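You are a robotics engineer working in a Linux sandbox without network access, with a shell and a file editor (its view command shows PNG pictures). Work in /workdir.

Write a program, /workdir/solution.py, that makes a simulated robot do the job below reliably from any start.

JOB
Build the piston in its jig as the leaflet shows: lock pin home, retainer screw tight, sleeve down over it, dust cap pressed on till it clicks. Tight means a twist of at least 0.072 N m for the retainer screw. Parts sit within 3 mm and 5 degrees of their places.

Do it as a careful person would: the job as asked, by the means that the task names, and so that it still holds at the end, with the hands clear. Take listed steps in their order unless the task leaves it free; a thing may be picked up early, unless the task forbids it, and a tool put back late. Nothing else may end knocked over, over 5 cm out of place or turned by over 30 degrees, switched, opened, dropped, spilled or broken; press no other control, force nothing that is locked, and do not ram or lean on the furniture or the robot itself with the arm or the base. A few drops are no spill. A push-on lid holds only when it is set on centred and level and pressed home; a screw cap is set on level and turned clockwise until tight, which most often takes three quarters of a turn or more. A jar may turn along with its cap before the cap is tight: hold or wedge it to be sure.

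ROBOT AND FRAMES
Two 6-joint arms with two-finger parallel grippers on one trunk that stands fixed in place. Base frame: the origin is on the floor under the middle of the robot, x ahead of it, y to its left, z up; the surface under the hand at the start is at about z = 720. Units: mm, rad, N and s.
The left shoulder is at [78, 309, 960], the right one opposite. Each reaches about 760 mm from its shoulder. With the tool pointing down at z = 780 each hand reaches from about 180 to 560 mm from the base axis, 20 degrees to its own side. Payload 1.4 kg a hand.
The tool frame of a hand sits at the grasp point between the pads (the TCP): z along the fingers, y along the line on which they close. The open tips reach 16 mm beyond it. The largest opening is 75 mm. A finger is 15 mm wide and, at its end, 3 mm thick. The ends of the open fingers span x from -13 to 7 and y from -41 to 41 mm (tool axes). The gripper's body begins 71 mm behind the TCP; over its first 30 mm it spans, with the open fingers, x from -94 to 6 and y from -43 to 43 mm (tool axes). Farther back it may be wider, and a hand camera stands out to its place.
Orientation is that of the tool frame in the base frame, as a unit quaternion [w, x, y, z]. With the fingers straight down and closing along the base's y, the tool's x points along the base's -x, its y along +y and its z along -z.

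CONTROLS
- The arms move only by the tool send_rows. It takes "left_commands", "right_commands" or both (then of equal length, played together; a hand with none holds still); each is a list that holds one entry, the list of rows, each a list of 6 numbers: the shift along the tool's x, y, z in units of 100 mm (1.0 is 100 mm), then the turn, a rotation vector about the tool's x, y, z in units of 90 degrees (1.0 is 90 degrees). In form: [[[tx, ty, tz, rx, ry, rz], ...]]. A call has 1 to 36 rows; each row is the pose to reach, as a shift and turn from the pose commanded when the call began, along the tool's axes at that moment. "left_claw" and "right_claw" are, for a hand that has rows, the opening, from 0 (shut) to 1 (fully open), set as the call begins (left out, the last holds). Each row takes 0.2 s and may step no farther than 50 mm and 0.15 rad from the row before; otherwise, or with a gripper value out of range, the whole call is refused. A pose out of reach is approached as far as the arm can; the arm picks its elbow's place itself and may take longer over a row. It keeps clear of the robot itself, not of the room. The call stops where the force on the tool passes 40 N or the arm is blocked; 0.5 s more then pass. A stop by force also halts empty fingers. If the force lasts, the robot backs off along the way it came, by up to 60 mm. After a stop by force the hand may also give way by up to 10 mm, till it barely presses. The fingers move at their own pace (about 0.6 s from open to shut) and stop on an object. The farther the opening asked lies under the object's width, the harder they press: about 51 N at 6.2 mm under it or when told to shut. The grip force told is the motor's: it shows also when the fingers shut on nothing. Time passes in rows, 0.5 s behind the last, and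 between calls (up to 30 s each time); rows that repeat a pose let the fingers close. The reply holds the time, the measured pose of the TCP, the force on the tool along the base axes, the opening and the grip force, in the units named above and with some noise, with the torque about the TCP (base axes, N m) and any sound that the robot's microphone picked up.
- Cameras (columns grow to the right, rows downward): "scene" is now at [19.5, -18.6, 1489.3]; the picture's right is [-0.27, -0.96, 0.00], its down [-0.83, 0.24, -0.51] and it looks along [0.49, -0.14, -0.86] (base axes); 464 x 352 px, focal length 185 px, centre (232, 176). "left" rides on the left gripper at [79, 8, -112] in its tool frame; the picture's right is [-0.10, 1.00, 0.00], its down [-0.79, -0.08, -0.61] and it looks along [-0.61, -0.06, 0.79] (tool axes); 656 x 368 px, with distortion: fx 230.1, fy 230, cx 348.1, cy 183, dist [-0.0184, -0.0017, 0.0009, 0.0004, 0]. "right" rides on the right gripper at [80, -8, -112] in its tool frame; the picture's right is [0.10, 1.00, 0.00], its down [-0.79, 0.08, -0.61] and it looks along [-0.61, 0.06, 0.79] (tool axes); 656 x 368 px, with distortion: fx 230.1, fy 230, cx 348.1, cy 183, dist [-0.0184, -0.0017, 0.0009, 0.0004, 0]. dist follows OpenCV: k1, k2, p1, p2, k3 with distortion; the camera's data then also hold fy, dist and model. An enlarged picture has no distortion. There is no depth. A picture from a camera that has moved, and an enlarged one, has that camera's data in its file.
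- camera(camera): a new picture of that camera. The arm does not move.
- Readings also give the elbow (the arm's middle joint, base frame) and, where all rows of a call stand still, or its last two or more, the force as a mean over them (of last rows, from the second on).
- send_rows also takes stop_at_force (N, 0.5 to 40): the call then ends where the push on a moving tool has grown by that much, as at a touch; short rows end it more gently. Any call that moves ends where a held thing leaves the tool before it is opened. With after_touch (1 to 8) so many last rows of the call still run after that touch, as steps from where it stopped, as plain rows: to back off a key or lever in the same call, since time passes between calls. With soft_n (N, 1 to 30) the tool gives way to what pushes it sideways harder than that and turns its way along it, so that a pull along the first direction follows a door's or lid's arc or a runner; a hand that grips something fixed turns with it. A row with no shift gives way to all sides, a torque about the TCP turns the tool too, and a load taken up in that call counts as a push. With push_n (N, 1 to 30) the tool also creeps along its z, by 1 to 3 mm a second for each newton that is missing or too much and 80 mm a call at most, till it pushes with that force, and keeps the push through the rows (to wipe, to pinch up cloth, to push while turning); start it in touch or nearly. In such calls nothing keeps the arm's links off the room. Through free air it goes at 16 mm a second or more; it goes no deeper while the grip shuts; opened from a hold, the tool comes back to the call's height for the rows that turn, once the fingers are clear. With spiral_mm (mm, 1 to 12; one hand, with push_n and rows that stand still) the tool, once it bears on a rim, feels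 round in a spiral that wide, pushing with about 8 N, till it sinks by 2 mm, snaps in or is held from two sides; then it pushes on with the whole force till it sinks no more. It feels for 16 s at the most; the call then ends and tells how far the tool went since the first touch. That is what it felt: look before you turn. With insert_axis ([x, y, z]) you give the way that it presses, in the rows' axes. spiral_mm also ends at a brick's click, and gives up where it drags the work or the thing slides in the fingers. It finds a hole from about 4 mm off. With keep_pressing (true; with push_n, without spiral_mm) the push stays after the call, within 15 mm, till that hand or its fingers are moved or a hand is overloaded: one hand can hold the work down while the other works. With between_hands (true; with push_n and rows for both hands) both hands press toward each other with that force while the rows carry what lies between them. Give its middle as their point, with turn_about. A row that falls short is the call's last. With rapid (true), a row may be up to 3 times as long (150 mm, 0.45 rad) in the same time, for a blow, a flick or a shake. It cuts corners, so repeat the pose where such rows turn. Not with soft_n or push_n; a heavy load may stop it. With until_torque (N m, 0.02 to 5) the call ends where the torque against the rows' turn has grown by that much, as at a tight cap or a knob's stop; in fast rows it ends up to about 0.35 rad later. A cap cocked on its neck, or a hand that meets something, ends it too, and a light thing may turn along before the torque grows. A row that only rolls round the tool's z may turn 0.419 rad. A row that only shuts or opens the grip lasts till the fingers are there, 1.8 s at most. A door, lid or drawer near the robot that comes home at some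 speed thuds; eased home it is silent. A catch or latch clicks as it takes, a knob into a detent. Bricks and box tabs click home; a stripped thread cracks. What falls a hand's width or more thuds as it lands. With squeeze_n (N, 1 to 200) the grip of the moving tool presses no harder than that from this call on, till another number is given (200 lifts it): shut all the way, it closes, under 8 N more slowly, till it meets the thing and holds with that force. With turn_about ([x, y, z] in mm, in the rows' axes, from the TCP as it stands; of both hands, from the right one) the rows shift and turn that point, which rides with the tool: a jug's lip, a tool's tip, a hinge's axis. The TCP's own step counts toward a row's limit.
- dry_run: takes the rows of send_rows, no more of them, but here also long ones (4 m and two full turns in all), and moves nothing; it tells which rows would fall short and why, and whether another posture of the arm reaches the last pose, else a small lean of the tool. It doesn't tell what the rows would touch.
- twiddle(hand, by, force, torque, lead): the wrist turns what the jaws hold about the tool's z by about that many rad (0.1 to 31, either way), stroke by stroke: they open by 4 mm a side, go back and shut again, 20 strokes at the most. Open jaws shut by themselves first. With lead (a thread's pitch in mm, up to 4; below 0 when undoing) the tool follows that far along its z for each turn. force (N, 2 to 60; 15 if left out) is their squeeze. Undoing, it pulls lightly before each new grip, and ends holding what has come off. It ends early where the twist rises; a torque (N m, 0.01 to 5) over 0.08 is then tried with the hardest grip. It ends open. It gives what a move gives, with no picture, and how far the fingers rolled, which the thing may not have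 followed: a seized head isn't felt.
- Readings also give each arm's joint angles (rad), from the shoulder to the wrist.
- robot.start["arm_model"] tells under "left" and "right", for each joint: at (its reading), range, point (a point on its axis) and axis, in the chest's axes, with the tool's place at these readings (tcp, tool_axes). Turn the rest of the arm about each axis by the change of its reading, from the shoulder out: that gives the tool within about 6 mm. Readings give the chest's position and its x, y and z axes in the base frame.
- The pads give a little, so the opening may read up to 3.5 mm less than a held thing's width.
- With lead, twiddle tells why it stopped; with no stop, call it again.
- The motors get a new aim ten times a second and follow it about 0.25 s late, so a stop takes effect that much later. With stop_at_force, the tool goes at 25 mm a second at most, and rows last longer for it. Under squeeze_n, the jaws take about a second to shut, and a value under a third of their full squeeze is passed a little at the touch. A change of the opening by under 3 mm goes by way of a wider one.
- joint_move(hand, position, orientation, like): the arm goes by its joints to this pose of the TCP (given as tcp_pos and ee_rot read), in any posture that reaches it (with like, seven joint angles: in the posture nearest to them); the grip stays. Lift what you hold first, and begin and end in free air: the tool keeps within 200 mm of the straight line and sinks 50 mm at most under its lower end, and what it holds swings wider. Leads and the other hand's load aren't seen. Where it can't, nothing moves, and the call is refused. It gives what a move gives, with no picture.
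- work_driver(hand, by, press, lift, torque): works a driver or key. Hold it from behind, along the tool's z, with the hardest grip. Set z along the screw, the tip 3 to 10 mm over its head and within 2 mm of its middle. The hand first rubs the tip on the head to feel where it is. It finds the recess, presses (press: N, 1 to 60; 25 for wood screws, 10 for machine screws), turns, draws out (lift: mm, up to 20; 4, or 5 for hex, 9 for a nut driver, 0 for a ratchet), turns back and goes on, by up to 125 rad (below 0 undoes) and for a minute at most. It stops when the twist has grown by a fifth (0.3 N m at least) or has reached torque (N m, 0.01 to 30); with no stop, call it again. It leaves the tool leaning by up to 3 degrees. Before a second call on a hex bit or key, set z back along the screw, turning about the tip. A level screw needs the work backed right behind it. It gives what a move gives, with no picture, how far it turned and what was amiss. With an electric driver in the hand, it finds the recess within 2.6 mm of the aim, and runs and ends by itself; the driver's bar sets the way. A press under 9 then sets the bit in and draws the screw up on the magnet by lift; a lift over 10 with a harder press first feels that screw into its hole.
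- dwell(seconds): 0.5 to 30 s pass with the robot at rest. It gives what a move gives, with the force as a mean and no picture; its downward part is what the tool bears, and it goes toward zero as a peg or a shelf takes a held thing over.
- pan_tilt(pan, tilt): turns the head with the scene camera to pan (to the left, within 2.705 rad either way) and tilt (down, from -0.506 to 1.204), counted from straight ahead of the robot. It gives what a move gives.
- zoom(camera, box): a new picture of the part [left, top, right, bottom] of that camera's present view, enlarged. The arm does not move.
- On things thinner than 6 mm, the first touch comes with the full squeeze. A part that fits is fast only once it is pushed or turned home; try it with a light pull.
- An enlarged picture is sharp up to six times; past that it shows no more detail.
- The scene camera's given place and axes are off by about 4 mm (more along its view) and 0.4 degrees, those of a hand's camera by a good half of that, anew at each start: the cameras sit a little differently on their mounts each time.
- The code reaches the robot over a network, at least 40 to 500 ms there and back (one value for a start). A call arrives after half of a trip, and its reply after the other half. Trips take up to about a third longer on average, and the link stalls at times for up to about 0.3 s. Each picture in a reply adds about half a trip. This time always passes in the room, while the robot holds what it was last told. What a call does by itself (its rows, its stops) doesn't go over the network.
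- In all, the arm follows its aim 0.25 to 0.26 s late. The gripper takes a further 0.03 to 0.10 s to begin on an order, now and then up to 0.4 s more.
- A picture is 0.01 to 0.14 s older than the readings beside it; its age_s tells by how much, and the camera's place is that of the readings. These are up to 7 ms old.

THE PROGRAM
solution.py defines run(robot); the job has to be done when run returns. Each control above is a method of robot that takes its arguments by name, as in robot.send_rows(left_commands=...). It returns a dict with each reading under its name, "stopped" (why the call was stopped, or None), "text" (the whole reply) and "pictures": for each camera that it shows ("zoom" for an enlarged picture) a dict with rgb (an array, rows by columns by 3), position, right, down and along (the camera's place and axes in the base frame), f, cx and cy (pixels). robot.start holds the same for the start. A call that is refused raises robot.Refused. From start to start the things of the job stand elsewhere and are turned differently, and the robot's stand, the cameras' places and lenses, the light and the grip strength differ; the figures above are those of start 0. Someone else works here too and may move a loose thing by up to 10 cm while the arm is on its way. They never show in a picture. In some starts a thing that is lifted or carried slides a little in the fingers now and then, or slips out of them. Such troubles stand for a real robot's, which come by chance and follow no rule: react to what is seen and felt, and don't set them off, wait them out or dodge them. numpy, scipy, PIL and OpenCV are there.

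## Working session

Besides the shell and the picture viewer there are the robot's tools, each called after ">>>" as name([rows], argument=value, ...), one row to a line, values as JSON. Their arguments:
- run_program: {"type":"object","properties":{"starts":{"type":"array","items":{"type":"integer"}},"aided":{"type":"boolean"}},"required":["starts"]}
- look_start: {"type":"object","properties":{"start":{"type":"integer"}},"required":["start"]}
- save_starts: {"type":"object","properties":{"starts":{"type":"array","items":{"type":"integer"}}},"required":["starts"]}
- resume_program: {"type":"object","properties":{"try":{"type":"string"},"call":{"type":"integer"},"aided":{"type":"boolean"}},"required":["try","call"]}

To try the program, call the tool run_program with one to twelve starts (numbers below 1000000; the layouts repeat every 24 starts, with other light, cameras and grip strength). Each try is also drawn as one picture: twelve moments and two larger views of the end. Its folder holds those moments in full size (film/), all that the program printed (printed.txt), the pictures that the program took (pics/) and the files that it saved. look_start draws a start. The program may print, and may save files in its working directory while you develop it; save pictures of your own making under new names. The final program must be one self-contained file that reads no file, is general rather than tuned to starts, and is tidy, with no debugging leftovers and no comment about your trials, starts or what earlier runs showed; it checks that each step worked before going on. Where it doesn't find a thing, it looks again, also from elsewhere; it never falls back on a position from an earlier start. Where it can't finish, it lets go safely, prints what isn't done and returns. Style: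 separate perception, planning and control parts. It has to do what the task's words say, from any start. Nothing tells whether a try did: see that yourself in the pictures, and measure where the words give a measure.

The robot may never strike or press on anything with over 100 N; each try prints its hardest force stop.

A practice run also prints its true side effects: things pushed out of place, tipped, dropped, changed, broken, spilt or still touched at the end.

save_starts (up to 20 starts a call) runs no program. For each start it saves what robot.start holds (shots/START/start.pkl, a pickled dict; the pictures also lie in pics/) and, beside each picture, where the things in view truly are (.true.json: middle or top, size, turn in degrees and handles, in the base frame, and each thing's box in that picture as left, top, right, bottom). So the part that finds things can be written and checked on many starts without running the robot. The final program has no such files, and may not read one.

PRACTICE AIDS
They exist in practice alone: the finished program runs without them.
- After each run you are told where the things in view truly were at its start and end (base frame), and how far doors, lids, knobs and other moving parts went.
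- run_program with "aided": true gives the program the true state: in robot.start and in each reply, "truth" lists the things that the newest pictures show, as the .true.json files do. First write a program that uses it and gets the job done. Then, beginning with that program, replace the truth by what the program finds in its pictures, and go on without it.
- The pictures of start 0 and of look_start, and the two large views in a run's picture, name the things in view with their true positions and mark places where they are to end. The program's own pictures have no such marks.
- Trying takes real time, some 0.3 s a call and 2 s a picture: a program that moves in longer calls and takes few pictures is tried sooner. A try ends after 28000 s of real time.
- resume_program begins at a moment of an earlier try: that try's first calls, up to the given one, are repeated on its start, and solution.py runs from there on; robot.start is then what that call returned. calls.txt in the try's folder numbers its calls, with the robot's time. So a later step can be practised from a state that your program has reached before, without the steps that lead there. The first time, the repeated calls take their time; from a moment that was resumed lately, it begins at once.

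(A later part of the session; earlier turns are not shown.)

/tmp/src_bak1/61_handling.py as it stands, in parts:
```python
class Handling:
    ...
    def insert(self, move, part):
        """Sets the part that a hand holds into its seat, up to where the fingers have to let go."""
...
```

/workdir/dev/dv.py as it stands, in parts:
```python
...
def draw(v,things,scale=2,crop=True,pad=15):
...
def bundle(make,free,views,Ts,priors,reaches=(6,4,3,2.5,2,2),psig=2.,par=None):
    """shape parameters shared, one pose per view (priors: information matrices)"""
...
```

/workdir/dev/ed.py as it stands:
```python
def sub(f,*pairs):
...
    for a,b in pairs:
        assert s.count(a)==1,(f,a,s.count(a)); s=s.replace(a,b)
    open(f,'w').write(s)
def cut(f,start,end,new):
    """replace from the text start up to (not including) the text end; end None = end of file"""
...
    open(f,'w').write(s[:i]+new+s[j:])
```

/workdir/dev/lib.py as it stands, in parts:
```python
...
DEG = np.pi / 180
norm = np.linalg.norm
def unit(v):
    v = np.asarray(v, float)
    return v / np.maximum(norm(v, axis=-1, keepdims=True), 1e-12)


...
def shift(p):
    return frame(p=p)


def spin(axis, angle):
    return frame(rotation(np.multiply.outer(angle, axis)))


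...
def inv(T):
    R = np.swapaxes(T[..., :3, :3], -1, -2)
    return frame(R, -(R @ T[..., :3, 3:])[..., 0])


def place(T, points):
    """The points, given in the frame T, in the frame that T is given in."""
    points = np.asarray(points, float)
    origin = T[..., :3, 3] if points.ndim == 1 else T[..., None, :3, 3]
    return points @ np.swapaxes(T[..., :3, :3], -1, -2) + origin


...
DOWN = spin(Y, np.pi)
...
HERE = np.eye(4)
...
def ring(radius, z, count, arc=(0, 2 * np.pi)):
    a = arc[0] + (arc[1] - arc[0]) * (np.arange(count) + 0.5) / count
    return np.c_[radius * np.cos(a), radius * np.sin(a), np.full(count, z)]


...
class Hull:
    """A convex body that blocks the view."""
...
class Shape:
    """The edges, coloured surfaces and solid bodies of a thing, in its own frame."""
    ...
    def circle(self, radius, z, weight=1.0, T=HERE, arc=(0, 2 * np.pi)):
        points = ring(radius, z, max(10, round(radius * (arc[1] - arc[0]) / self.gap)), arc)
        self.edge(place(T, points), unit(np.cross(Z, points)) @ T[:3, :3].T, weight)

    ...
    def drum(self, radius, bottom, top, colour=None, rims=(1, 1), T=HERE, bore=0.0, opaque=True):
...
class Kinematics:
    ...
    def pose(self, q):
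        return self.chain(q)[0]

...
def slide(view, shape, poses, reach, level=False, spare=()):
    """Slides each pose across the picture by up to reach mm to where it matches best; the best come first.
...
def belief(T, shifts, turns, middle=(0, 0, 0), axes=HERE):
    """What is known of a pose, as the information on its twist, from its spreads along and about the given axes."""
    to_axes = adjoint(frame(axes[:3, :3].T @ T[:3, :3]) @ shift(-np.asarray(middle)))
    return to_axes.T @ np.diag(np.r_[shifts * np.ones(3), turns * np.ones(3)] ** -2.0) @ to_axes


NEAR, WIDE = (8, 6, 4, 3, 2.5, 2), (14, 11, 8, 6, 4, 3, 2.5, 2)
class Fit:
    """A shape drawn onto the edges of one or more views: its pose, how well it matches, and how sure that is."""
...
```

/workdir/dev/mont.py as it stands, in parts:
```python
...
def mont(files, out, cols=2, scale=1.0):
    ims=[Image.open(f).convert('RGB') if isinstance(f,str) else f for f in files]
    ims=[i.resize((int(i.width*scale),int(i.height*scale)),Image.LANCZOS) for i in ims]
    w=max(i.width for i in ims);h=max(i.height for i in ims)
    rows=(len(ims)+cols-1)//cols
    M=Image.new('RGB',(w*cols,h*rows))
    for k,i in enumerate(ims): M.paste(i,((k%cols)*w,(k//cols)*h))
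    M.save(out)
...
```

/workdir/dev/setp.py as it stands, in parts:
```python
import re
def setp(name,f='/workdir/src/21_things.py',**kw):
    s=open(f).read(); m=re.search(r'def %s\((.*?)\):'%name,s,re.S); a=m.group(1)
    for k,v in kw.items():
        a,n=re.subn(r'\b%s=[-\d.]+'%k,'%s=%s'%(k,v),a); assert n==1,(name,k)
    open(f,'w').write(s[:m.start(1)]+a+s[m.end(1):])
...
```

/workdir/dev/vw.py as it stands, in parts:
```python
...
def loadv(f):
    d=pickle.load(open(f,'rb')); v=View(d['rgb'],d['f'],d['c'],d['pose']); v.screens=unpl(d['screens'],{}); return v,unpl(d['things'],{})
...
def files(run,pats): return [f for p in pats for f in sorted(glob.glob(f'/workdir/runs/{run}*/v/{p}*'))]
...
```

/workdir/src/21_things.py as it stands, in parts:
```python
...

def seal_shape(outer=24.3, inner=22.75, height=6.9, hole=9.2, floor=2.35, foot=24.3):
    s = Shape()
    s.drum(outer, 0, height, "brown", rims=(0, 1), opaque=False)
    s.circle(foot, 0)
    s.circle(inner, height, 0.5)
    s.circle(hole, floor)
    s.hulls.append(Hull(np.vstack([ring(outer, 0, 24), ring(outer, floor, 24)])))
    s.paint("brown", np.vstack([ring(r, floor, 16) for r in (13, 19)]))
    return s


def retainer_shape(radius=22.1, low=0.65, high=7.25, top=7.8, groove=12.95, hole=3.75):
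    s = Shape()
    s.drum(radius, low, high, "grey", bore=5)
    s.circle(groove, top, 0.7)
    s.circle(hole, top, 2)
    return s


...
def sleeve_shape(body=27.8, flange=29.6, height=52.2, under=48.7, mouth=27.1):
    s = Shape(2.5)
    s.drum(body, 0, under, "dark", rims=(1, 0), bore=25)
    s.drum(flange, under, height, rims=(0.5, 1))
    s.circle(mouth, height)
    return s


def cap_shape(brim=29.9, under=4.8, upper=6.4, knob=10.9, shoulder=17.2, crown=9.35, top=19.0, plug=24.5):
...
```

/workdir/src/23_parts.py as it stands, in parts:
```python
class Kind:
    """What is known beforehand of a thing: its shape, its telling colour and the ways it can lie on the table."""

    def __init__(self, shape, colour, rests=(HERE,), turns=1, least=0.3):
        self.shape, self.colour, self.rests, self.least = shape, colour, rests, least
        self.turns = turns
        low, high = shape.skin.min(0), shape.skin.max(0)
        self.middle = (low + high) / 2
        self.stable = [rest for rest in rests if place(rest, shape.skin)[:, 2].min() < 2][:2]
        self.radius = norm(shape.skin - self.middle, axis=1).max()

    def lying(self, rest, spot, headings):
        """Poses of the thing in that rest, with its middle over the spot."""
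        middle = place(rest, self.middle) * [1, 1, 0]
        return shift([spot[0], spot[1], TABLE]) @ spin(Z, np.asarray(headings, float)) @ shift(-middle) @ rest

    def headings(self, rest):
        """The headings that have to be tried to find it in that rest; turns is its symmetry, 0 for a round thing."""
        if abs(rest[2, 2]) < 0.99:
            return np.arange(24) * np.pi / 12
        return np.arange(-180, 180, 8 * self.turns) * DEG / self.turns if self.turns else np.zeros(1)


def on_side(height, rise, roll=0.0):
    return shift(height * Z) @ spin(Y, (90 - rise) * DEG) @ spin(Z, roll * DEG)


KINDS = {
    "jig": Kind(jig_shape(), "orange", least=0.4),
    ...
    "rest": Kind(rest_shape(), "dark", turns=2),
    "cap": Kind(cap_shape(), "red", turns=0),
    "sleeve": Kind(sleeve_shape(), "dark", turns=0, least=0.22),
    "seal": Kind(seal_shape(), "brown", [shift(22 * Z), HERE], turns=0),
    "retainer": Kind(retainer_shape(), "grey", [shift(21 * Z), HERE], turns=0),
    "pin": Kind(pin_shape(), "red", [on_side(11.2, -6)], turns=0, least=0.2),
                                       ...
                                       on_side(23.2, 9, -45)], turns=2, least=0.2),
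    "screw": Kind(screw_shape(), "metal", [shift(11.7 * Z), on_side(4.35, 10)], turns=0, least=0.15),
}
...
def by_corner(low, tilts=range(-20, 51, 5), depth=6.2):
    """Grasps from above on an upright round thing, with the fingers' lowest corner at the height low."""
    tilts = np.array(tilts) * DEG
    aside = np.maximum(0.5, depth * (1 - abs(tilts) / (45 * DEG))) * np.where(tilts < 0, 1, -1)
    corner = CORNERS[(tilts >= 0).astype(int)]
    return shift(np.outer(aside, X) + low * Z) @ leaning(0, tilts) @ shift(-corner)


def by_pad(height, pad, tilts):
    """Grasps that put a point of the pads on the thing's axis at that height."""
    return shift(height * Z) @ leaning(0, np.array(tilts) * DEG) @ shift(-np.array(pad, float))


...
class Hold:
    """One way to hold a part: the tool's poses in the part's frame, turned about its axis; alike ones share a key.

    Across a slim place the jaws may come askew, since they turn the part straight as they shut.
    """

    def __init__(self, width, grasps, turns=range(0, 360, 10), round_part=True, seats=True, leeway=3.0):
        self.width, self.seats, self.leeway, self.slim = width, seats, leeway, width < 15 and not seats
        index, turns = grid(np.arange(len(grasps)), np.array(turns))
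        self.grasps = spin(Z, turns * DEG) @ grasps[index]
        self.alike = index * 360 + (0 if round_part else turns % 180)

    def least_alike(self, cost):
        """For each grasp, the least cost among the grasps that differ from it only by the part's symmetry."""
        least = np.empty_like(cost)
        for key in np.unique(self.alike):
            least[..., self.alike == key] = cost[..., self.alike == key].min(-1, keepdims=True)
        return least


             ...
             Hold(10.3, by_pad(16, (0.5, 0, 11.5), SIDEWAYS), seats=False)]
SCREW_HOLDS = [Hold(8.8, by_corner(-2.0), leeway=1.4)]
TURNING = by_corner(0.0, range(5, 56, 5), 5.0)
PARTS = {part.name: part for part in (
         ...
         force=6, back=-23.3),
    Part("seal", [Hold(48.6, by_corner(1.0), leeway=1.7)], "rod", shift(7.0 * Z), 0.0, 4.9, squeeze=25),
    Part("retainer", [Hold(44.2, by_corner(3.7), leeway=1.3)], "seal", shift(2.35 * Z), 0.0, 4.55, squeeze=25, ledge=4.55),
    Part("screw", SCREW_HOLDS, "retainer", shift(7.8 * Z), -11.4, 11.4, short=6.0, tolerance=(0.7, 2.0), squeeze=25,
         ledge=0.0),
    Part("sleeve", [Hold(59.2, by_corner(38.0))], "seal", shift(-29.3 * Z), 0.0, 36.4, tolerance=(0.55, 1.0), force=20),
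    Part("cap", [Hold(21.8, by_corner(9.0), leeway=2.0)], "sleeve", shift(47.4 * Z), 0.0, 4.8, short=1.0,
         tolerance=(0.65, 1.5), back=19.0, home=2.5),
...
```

View /tmp/a.png

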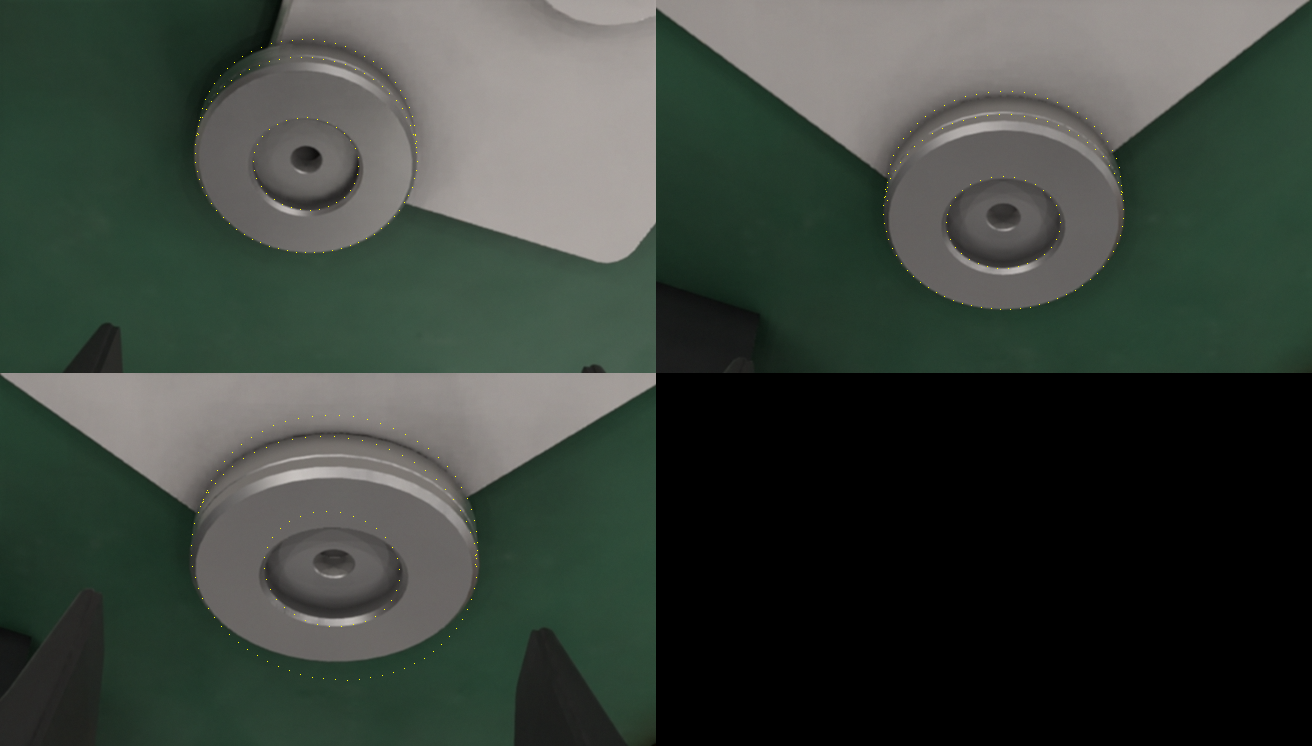

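```bash
cd /workdir/dev; cat > t23.py <<'EOF'
from vw import *
def ret(radius=22.1, low=0.65, high=7.25, top=7.8, groove=12.95, hole=3.75, recess=10.3, sink=0.9, mouth=11.2, face=21.1, base=-0.2):
    s = Shape()
    s.drum(radius, low, high, "grey", bore=5)
    s.hulls=[Hull(np.vstack([ring(radius,1.5,24),ring(radius,high,24)]))]
    s.circle(groove, top, 0.7)
    s.circle(hole, top, 2)
    s.circle(mouth, base, 1)
    s.circle(face, base, .5)
    return s
F=shift(7.8*Z)@spin(Y,np.pi)
V=[loadv(f) for f in files('027_start10',['123_*','125_*','126_*','127_*','128_*'])]
for v,_ in V: v.screens=[s for s in v.screens if len(s[0].hulls)==5 and not s[0].prisms]
sh=ret(); Ts=[]
for k,(v,th) in enumerate(V):
    mid=np.array([459.,-166,736]) if k==0 else place(th[-1][1],[0,0,3.9]); P=[shift(mid)@spin(Z,h)@spin(Y,l*DEG)@shift(-3.9*Z)@F for l in (0,) for h in np.arange(8 if l else 1)*np.pi/4]
    P=[shift(d*unit(mid-v.eye))@P[0] for d in (-10,-5,0,5,10)]
    S=slide(v,sh,np.array(P),15)
    fits=[Fit([v],sh,T,belief(T,10,.02,[0,0,4]),WIDE) for T in S[:6]]
    for f in fits: print('%.2f'%f.score,place(f.pose,[0,0,3.9]),f.pose[:3,2])
    print()
    Ts.append(max(fits,key=lambda f:f.score).pose)
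par,Ts=bundle(ret,['mouth','face','base'],[v for v,_ in V],Ts,[belief(T,5,.05) for T in Ts])
mont([draw(v,[(ret(**par),T)],1,False) for (v,_),T in zip(V,Ts)],'/tmp/a.png',2)
EOF
python3 t23.py
```

```text
0.50 [ 458.51 -164.59  734.38] [-0.    0.01 -1.  ]
0.61 [ 458.14 -165.89  736.04] [ 0. -0. -1.]
0.60 [ 458.14 -165.83  735.93] [ 0. -0. -1.]
0.57 [ 458.14 -165.91  735.94] [ 0.  0. -1.]
0.60 [ 458.14 -165.89  736.03] [ 0. -0. -1.]

0.62 [ 459.   -167.62  720.99] [ 0. -0. -1.]
0.62 [ 458.98 -167.63  721.01] [ 0. -0. -1.]
0.62 [ 458.98 -167.63  721.02] [ 0. -0. -1.]
0.40 [ 456.87 -168.57  722.58] [ 0.03  0.01 -1.  ]
0.30 [ 453.18 -170.27  726.4 ] [ 0.01  0.   -1.  ]

0.61 [ 458.33 -166.34  719.88] [ 0.01 -0.   -1.  ]
0.47 [ 459.86 -165.38  718.92] [ 0.   -0.02 -1.  ]
0.50 [ 456.34 -167.67  721.12] [ 0.04  0.01 -1.  ]
0.46 [ 455.44 -168.    721.94] [ 0.03  0.01 -1.  ]
0.42 [ 453.43 -169.22  723.81] [ 0.02  0.01 -1.  ]

0.51 [ 462.18 -167.72  743.98] [-0.01 -0.02 -1.  ]
0.51 [ 462.21 -167.71  743.96] [-0.01 -0.02 -1.  ]
0.67 [ 457.08 -170.34  747.5 ] [-0.   -0.01 -1.  ]
0.67 [ 457.07 -170.35  747.52] [-0.   -0.01 -1.  ]
0.43 [ 455.39 -171.25  748.24] [ 0.02  0.   -1.  ]

0.51 [ 456.98 -168.06  744.32] [-0.03 -0.01 -1.  ]
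0.51 [ 456.94 -168.08  744.36] [-0.03 -0.01 -1.  ]
0.64 [ 451.91 -170.72  747.91] [-0.02 -0.01 -1.  ]
0.64 [ 451.9  -170.73  747.92] [-0.02 -0.01 -1.  ]
0.41 [ 449.82 -171.74  748.99] [ 0.01  0.   -1.  ]

ret mouth=11.38, face=21.06, base=-0.33 
  sd [0.04 0.05 0.06] edges [0.73 0.73 0.75 0.79 0.78]
```

View /tmp/a.png

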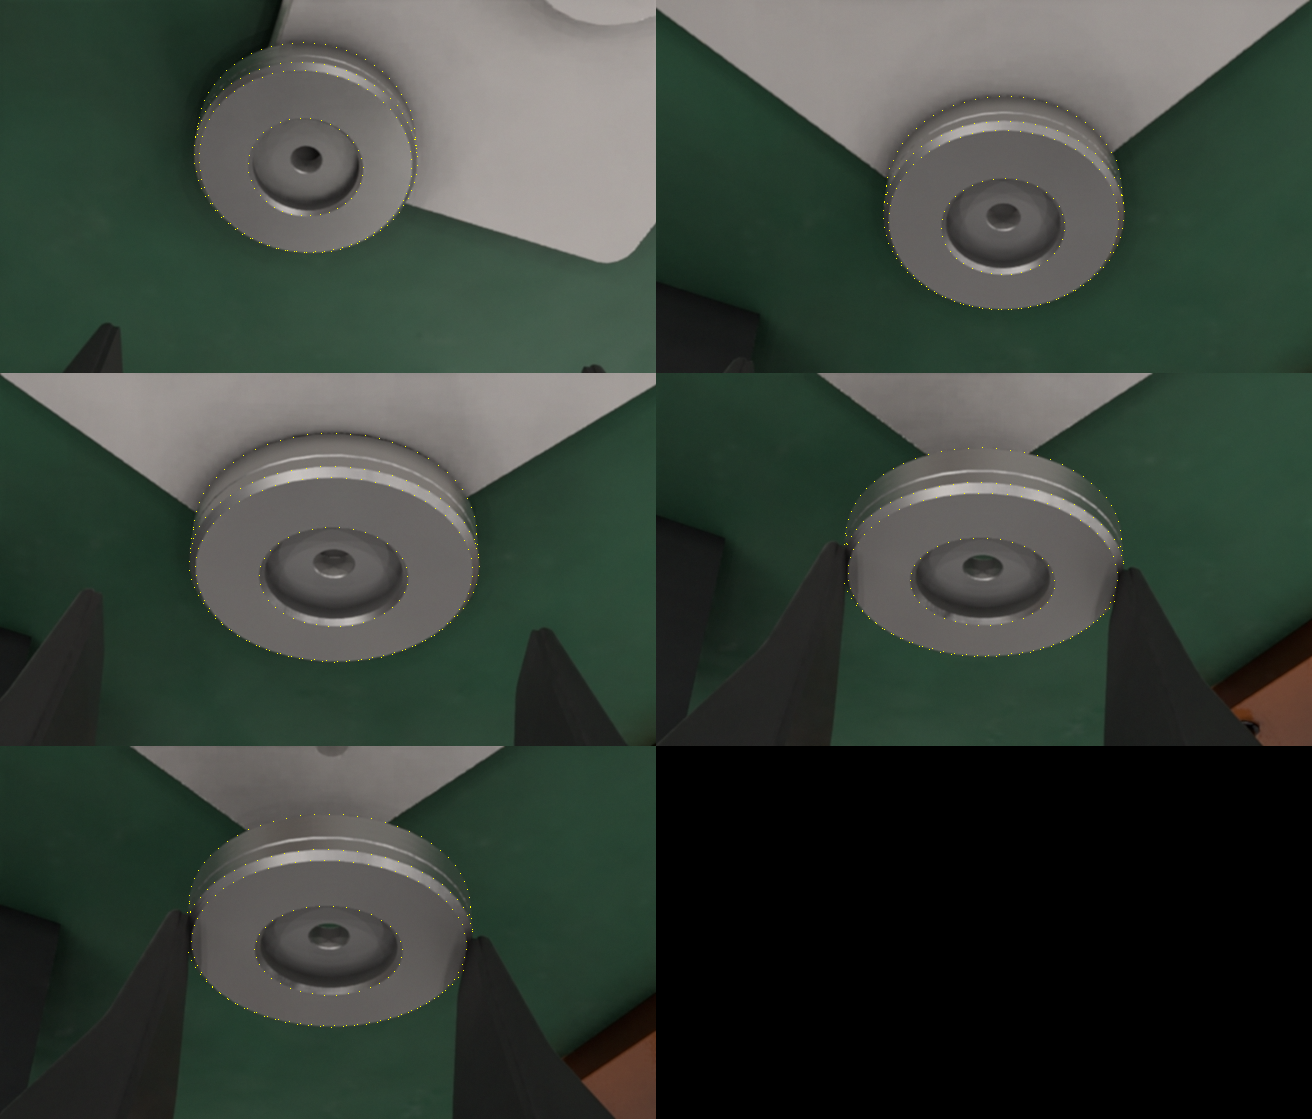

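```bash
cd /workdir; for r in 027_start4 027_start9; do grep -E "\] stroke" runs/$r/printed.txt | awk '{printf "%s:%s(%s) ", $4,$6,$8}'; echo; done; cat dev/ed.py; cat build.py; cat dev/t21.py
```

```text
15:0.082(0.089) 15:0.033(0.039) 15:0.085(0.099) 15:0.029(0.049) 15:0.077(0.070) 15:0.074(0.059) 15:0.065(0.069) 15:0.064(0.070) 15:0.073(0.079) 15:0.07(0.070) 15:0.042(0.050) 15:0.093(0.088) 15:0.051(0.038) 15:0.073(0.078) 15:0.052(0.038) 15:0.147(0.181) 7:0.149(0.163) 7:0.217(0.273) 
15:0.078(0.069) 15:0.102(0.078) 15:0.091(0.080) 15:0.095(0.078) 15:0.08(0.038) 15:0.064(0.030) 15:0.065(0.039) 15:0.065(0.039) 15:0.039(0.040) 15:0.058(0.019) 15:0.056(0.008) 15:0.071(0.079) 15:0.077(0.061) 15:0.106(0.089) 15:0.074(0.050) 15:0.18(0.169) 7:0.058(0.029) 7:0.19(0.210) 7:0.126(0.139) 7:0.168(0.190) 7:0.151(0.149) 7:0.149(0.159) 15:0.118(0.098) 15:0.229(0.261) 7:0.157(0.140) 7:0.198(0.241) 
def sub(f,*pairs):
    f='/workdir/'+('src/' if f[0].isdigit() else '')+f; s=open(f).read()
    for a,b in pairs:
        assert s.count(a)==1,(f,a,s.count(a)); s=s.replace(a,b)
    open(f,'w').write(s)
def cut(f,start,end,new):
    """replace from the text start up to (not including) the text end; end None = end of file"""
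    f='/workdir/'+('src/' if f[0].isdigit() else '')+f; s=open(f).read(); assert s.count(start)==1,(start,s.count(start)); i=s.index(start); j=len(s) if end is None else s.index(end,i+1)
    open(f,'w').write(s[:i]+new+s[j:])
"""python3 build.py [devscript]  -> solution.py (src/*.py joined; a dev script is appended if given)"""
import glob,sys
text="\n\n\n".join(open(f).read().strip("\n") for f in sorted(glob.glob('/workdir/src/*.py')))+"\n"
open('/workdir/dev/lib.py','w').write(text)
if len(sys.argv)>1 and sys.argv[1]=='lib': sys.exit()
for f in sys.argv[1:]: text+="\n\n"+open(f).read()
open('/workdir/solution.py','w').write(text)
print(len(text.splitlines()),'lines')
from vw import *
import types
for run in ('026_start6','026_start9','026_start3','026_start0'):
  for f in files(run,['*ex_rod*','*ex_pin*']):
    v,th=loadv(f); name=f.split('_')[-2]; kind=KINDS[name]
    if not th: continue
    T=th[0][1]; middle=place(T,kind.middle); turns=np.arange(-21,22,3)*DEG; t0=time.time()
    fits=[settle_on(v,kind,P,12,height=4) for P in [swung(T,middle,turns),swung(T,middle,turns+np.pi)]+[kind.lying(r,middle,kind.headings(r)) for r in kind.rests]]
    print(run,f.split('/')[-1],' | '.join('%.2f %.2f %3d'%(x.score,accounts_for(v,kind,x.pose,middle),angle_between(x.pose[:3,2],T[:3,2])/DEG) if x else '-' for x in fits),'%.1fs'%(time.time()-t0))
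```

```bash
cd /workdir; cp -r src /tmp/src_027; cat > /tmp/e1.py <<'EOF'
import sys; sys.path.insert(0,'/workdir/dev')
from ed import *
sub('21_things.py',
('groove=12.95, hole=3.75):','groove=12.95, hole=3.75, recess=11.4):'),
('''    s.circle(hole, top, 2)
''','''    s.circle(hole, top, 2)
    s.circle(recess, -0.3, 1.5)
'''),
('''    s.circle(hole, floor)
''','''    s.circle(hole, floor)
    s.circle(hole, 0, 0.5)
''') if False else ('def seal_shape','def seal_shape'),
)
cut('23_parts.py','class Kind:','    def lying','''class Kind:
    """What is known beforehand of a thing: its shape, its telling colour and the ways it can lie.

    It is laid out in one of its rests, and a fall may leave it in one of its upsets. A flat thing that has come to lie
    upside down tips upright when it is let go in the pose toppling.
    """

    def __init__(self, shape, colour, rests=(HERE,), upsets=(), turns=1, least=0.3, flat=False):
        self.shape, self.colour, self.rests, self.turns, self.least = shape, colour, list(rests), turns, least
        self.middle = (shape.skin.min(0) + shape.skin.max(0)) / 2
        self.radius = norm(shape.skin - self.middle, axis=1).max()
        on_table = [rest for rest in [*rests, *upsets] if self.lowest(rest) < 2]
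        self.stable = on_table[:2 + len(upsets)]
        self.fallen = [*rests, *upsets, *(shift(PLATES * Z) @ rest for rest in on_table)]
        self.toppling = [shift(50 * Z) @ spin(Y, 72 * DEG) @ shift(-self.middle)] * flat

    def lowest(self, T):
        return place(T, self.shape.skin)[..., 2].min(-1)

''')
sub('23_parts.py',
('''class Kind:
''','''PLATES = 11.5


class Kind:
'''),
('''KINDS = {''','''def upside_down(height):
    return shift(height * Z) @ DOWN


KINDS = {'''),
('Kind(cap_shape(), "red", turns=0)','Kind(cap_shape(), "red", upsets=[upside_down(19)], turns=0, flat=True)'),
('Kind(sleeve_shape(), "dark", turns=0, least=0.22)','Kind(sleeve_shape(), "dark", upsets=[on_side(27.8, 2.1), upside_down(52.2)], turns=0, least=0.22)'),
('[shift(22 * Z), HERE], turns=0)','[shift(22 * Z), HERE], [upside_down(6.9)], turns=0, flat=True)'),
('[shift(21 * Z), HERE], turns=0)','[shift(21 * Z), HERE], [upside_down(7.8)], turns=0, flat=True)'),
('[shift(11.7 * Z), on_side(4.35, 10)], turns=0','[shift(11.7 * Z)], [on_side(4.35, 10)], turns=0'),
('''def by_pad(''','''def when_upset(name, height, low):
    """Grasps from above on a round thing that lies upset, across its axis at a height of its own."""
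    upset = KINDS[name].fallen[len(KINDS[name].rests)]
    headings = [0] if abs(upset[2, 2]) > 0.99 else [0, np.pi]
    grasps = np.vstack([spin(Z, heading) @ by_corner(low, range(-35, 56, 5)) for heading in headings])
    return inv(upset) @ shift(place(upset, height * Z) * [1, 1, 0]) @ grasps


def by_pad('''),
('''    Across a slim place the jaws may come askew, since they turn the part straight as they shut.
''','''    Across a slim place the jaws may come askew, since they turn the part straight as they shut. Where the fingers
    stand out beyond the part, they have to let go of it early.
'''),
('seats=True, leeway=3.0):','seats=True, leeway=3.0, early=0.0):'),
('''        self.width, self.seats, self.leeway, self.slim = width, seats, leeway, width < 15 and not seats
''','''        self.width, self.seats, self.leeway, self.early = width, seats, leeway, early
        self.slim = width < 15 and not seats
'''),
('''SCREW_HOLDS = [Hold(8.8, by_corner(-2.0), leeway=1.4)]
''','''SEAL_HOLDS = [Hold(48.6, by_corner(1.0), leeway=1.7), Hold(48.6, when_upset("seal", 0, 1.5), seats=False, leeway=1.7)]
RETAINER_HOLDS = [Hold(44.2, by_corner(3.7), leeway=1.3), Hold(44.2, when_upset("retainer", 0, 1.5), seats=False, leeway=1.7)]
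SCREW_HOLDS = [Hold(8.8, by_corner(-4.0), leeway=1.6, early=1.0), Hold(8.8, when_upset("screw", 1.8, 1.0), leeway=1.4, early=4.0)]
SLEEVE_HOLDS = [Hold(59.2, by_corner(38.0)), Hold(56.6, when_upset("sleeve", 27, 18.0), seats=False)]
CAP_HOLDS = [Hold(21.8, by_corner(9.0), leeway=2.0), Hold(59.8, when_upset("cap", 0, 7.0), seats=False)]
'''),
('[Hold(48.6, by_corner(1.0), leeway=1.7)], "rod"','SEAL_HOLDS, "rod"'),
('[Hold(44.2, by_corner(3.7), leeway=1.3)], "seal"','RETAINER_HOLDS, "seal"'),
('[Hold(59.2, by_corner(38.0))], "seal"','SLEEVE_HOLDS, "seal"'),
('[Hold(21.8, by_corner(9.0), leeway=2.0)], "sleeve"','CAP_HOLDS, "sleeve"'),
)
EOF
python3 /tmp/e1.py; grep -n "TABLE =" src/*.py
```

```text
src/21_things.py:1:TABLE = 720.0
```

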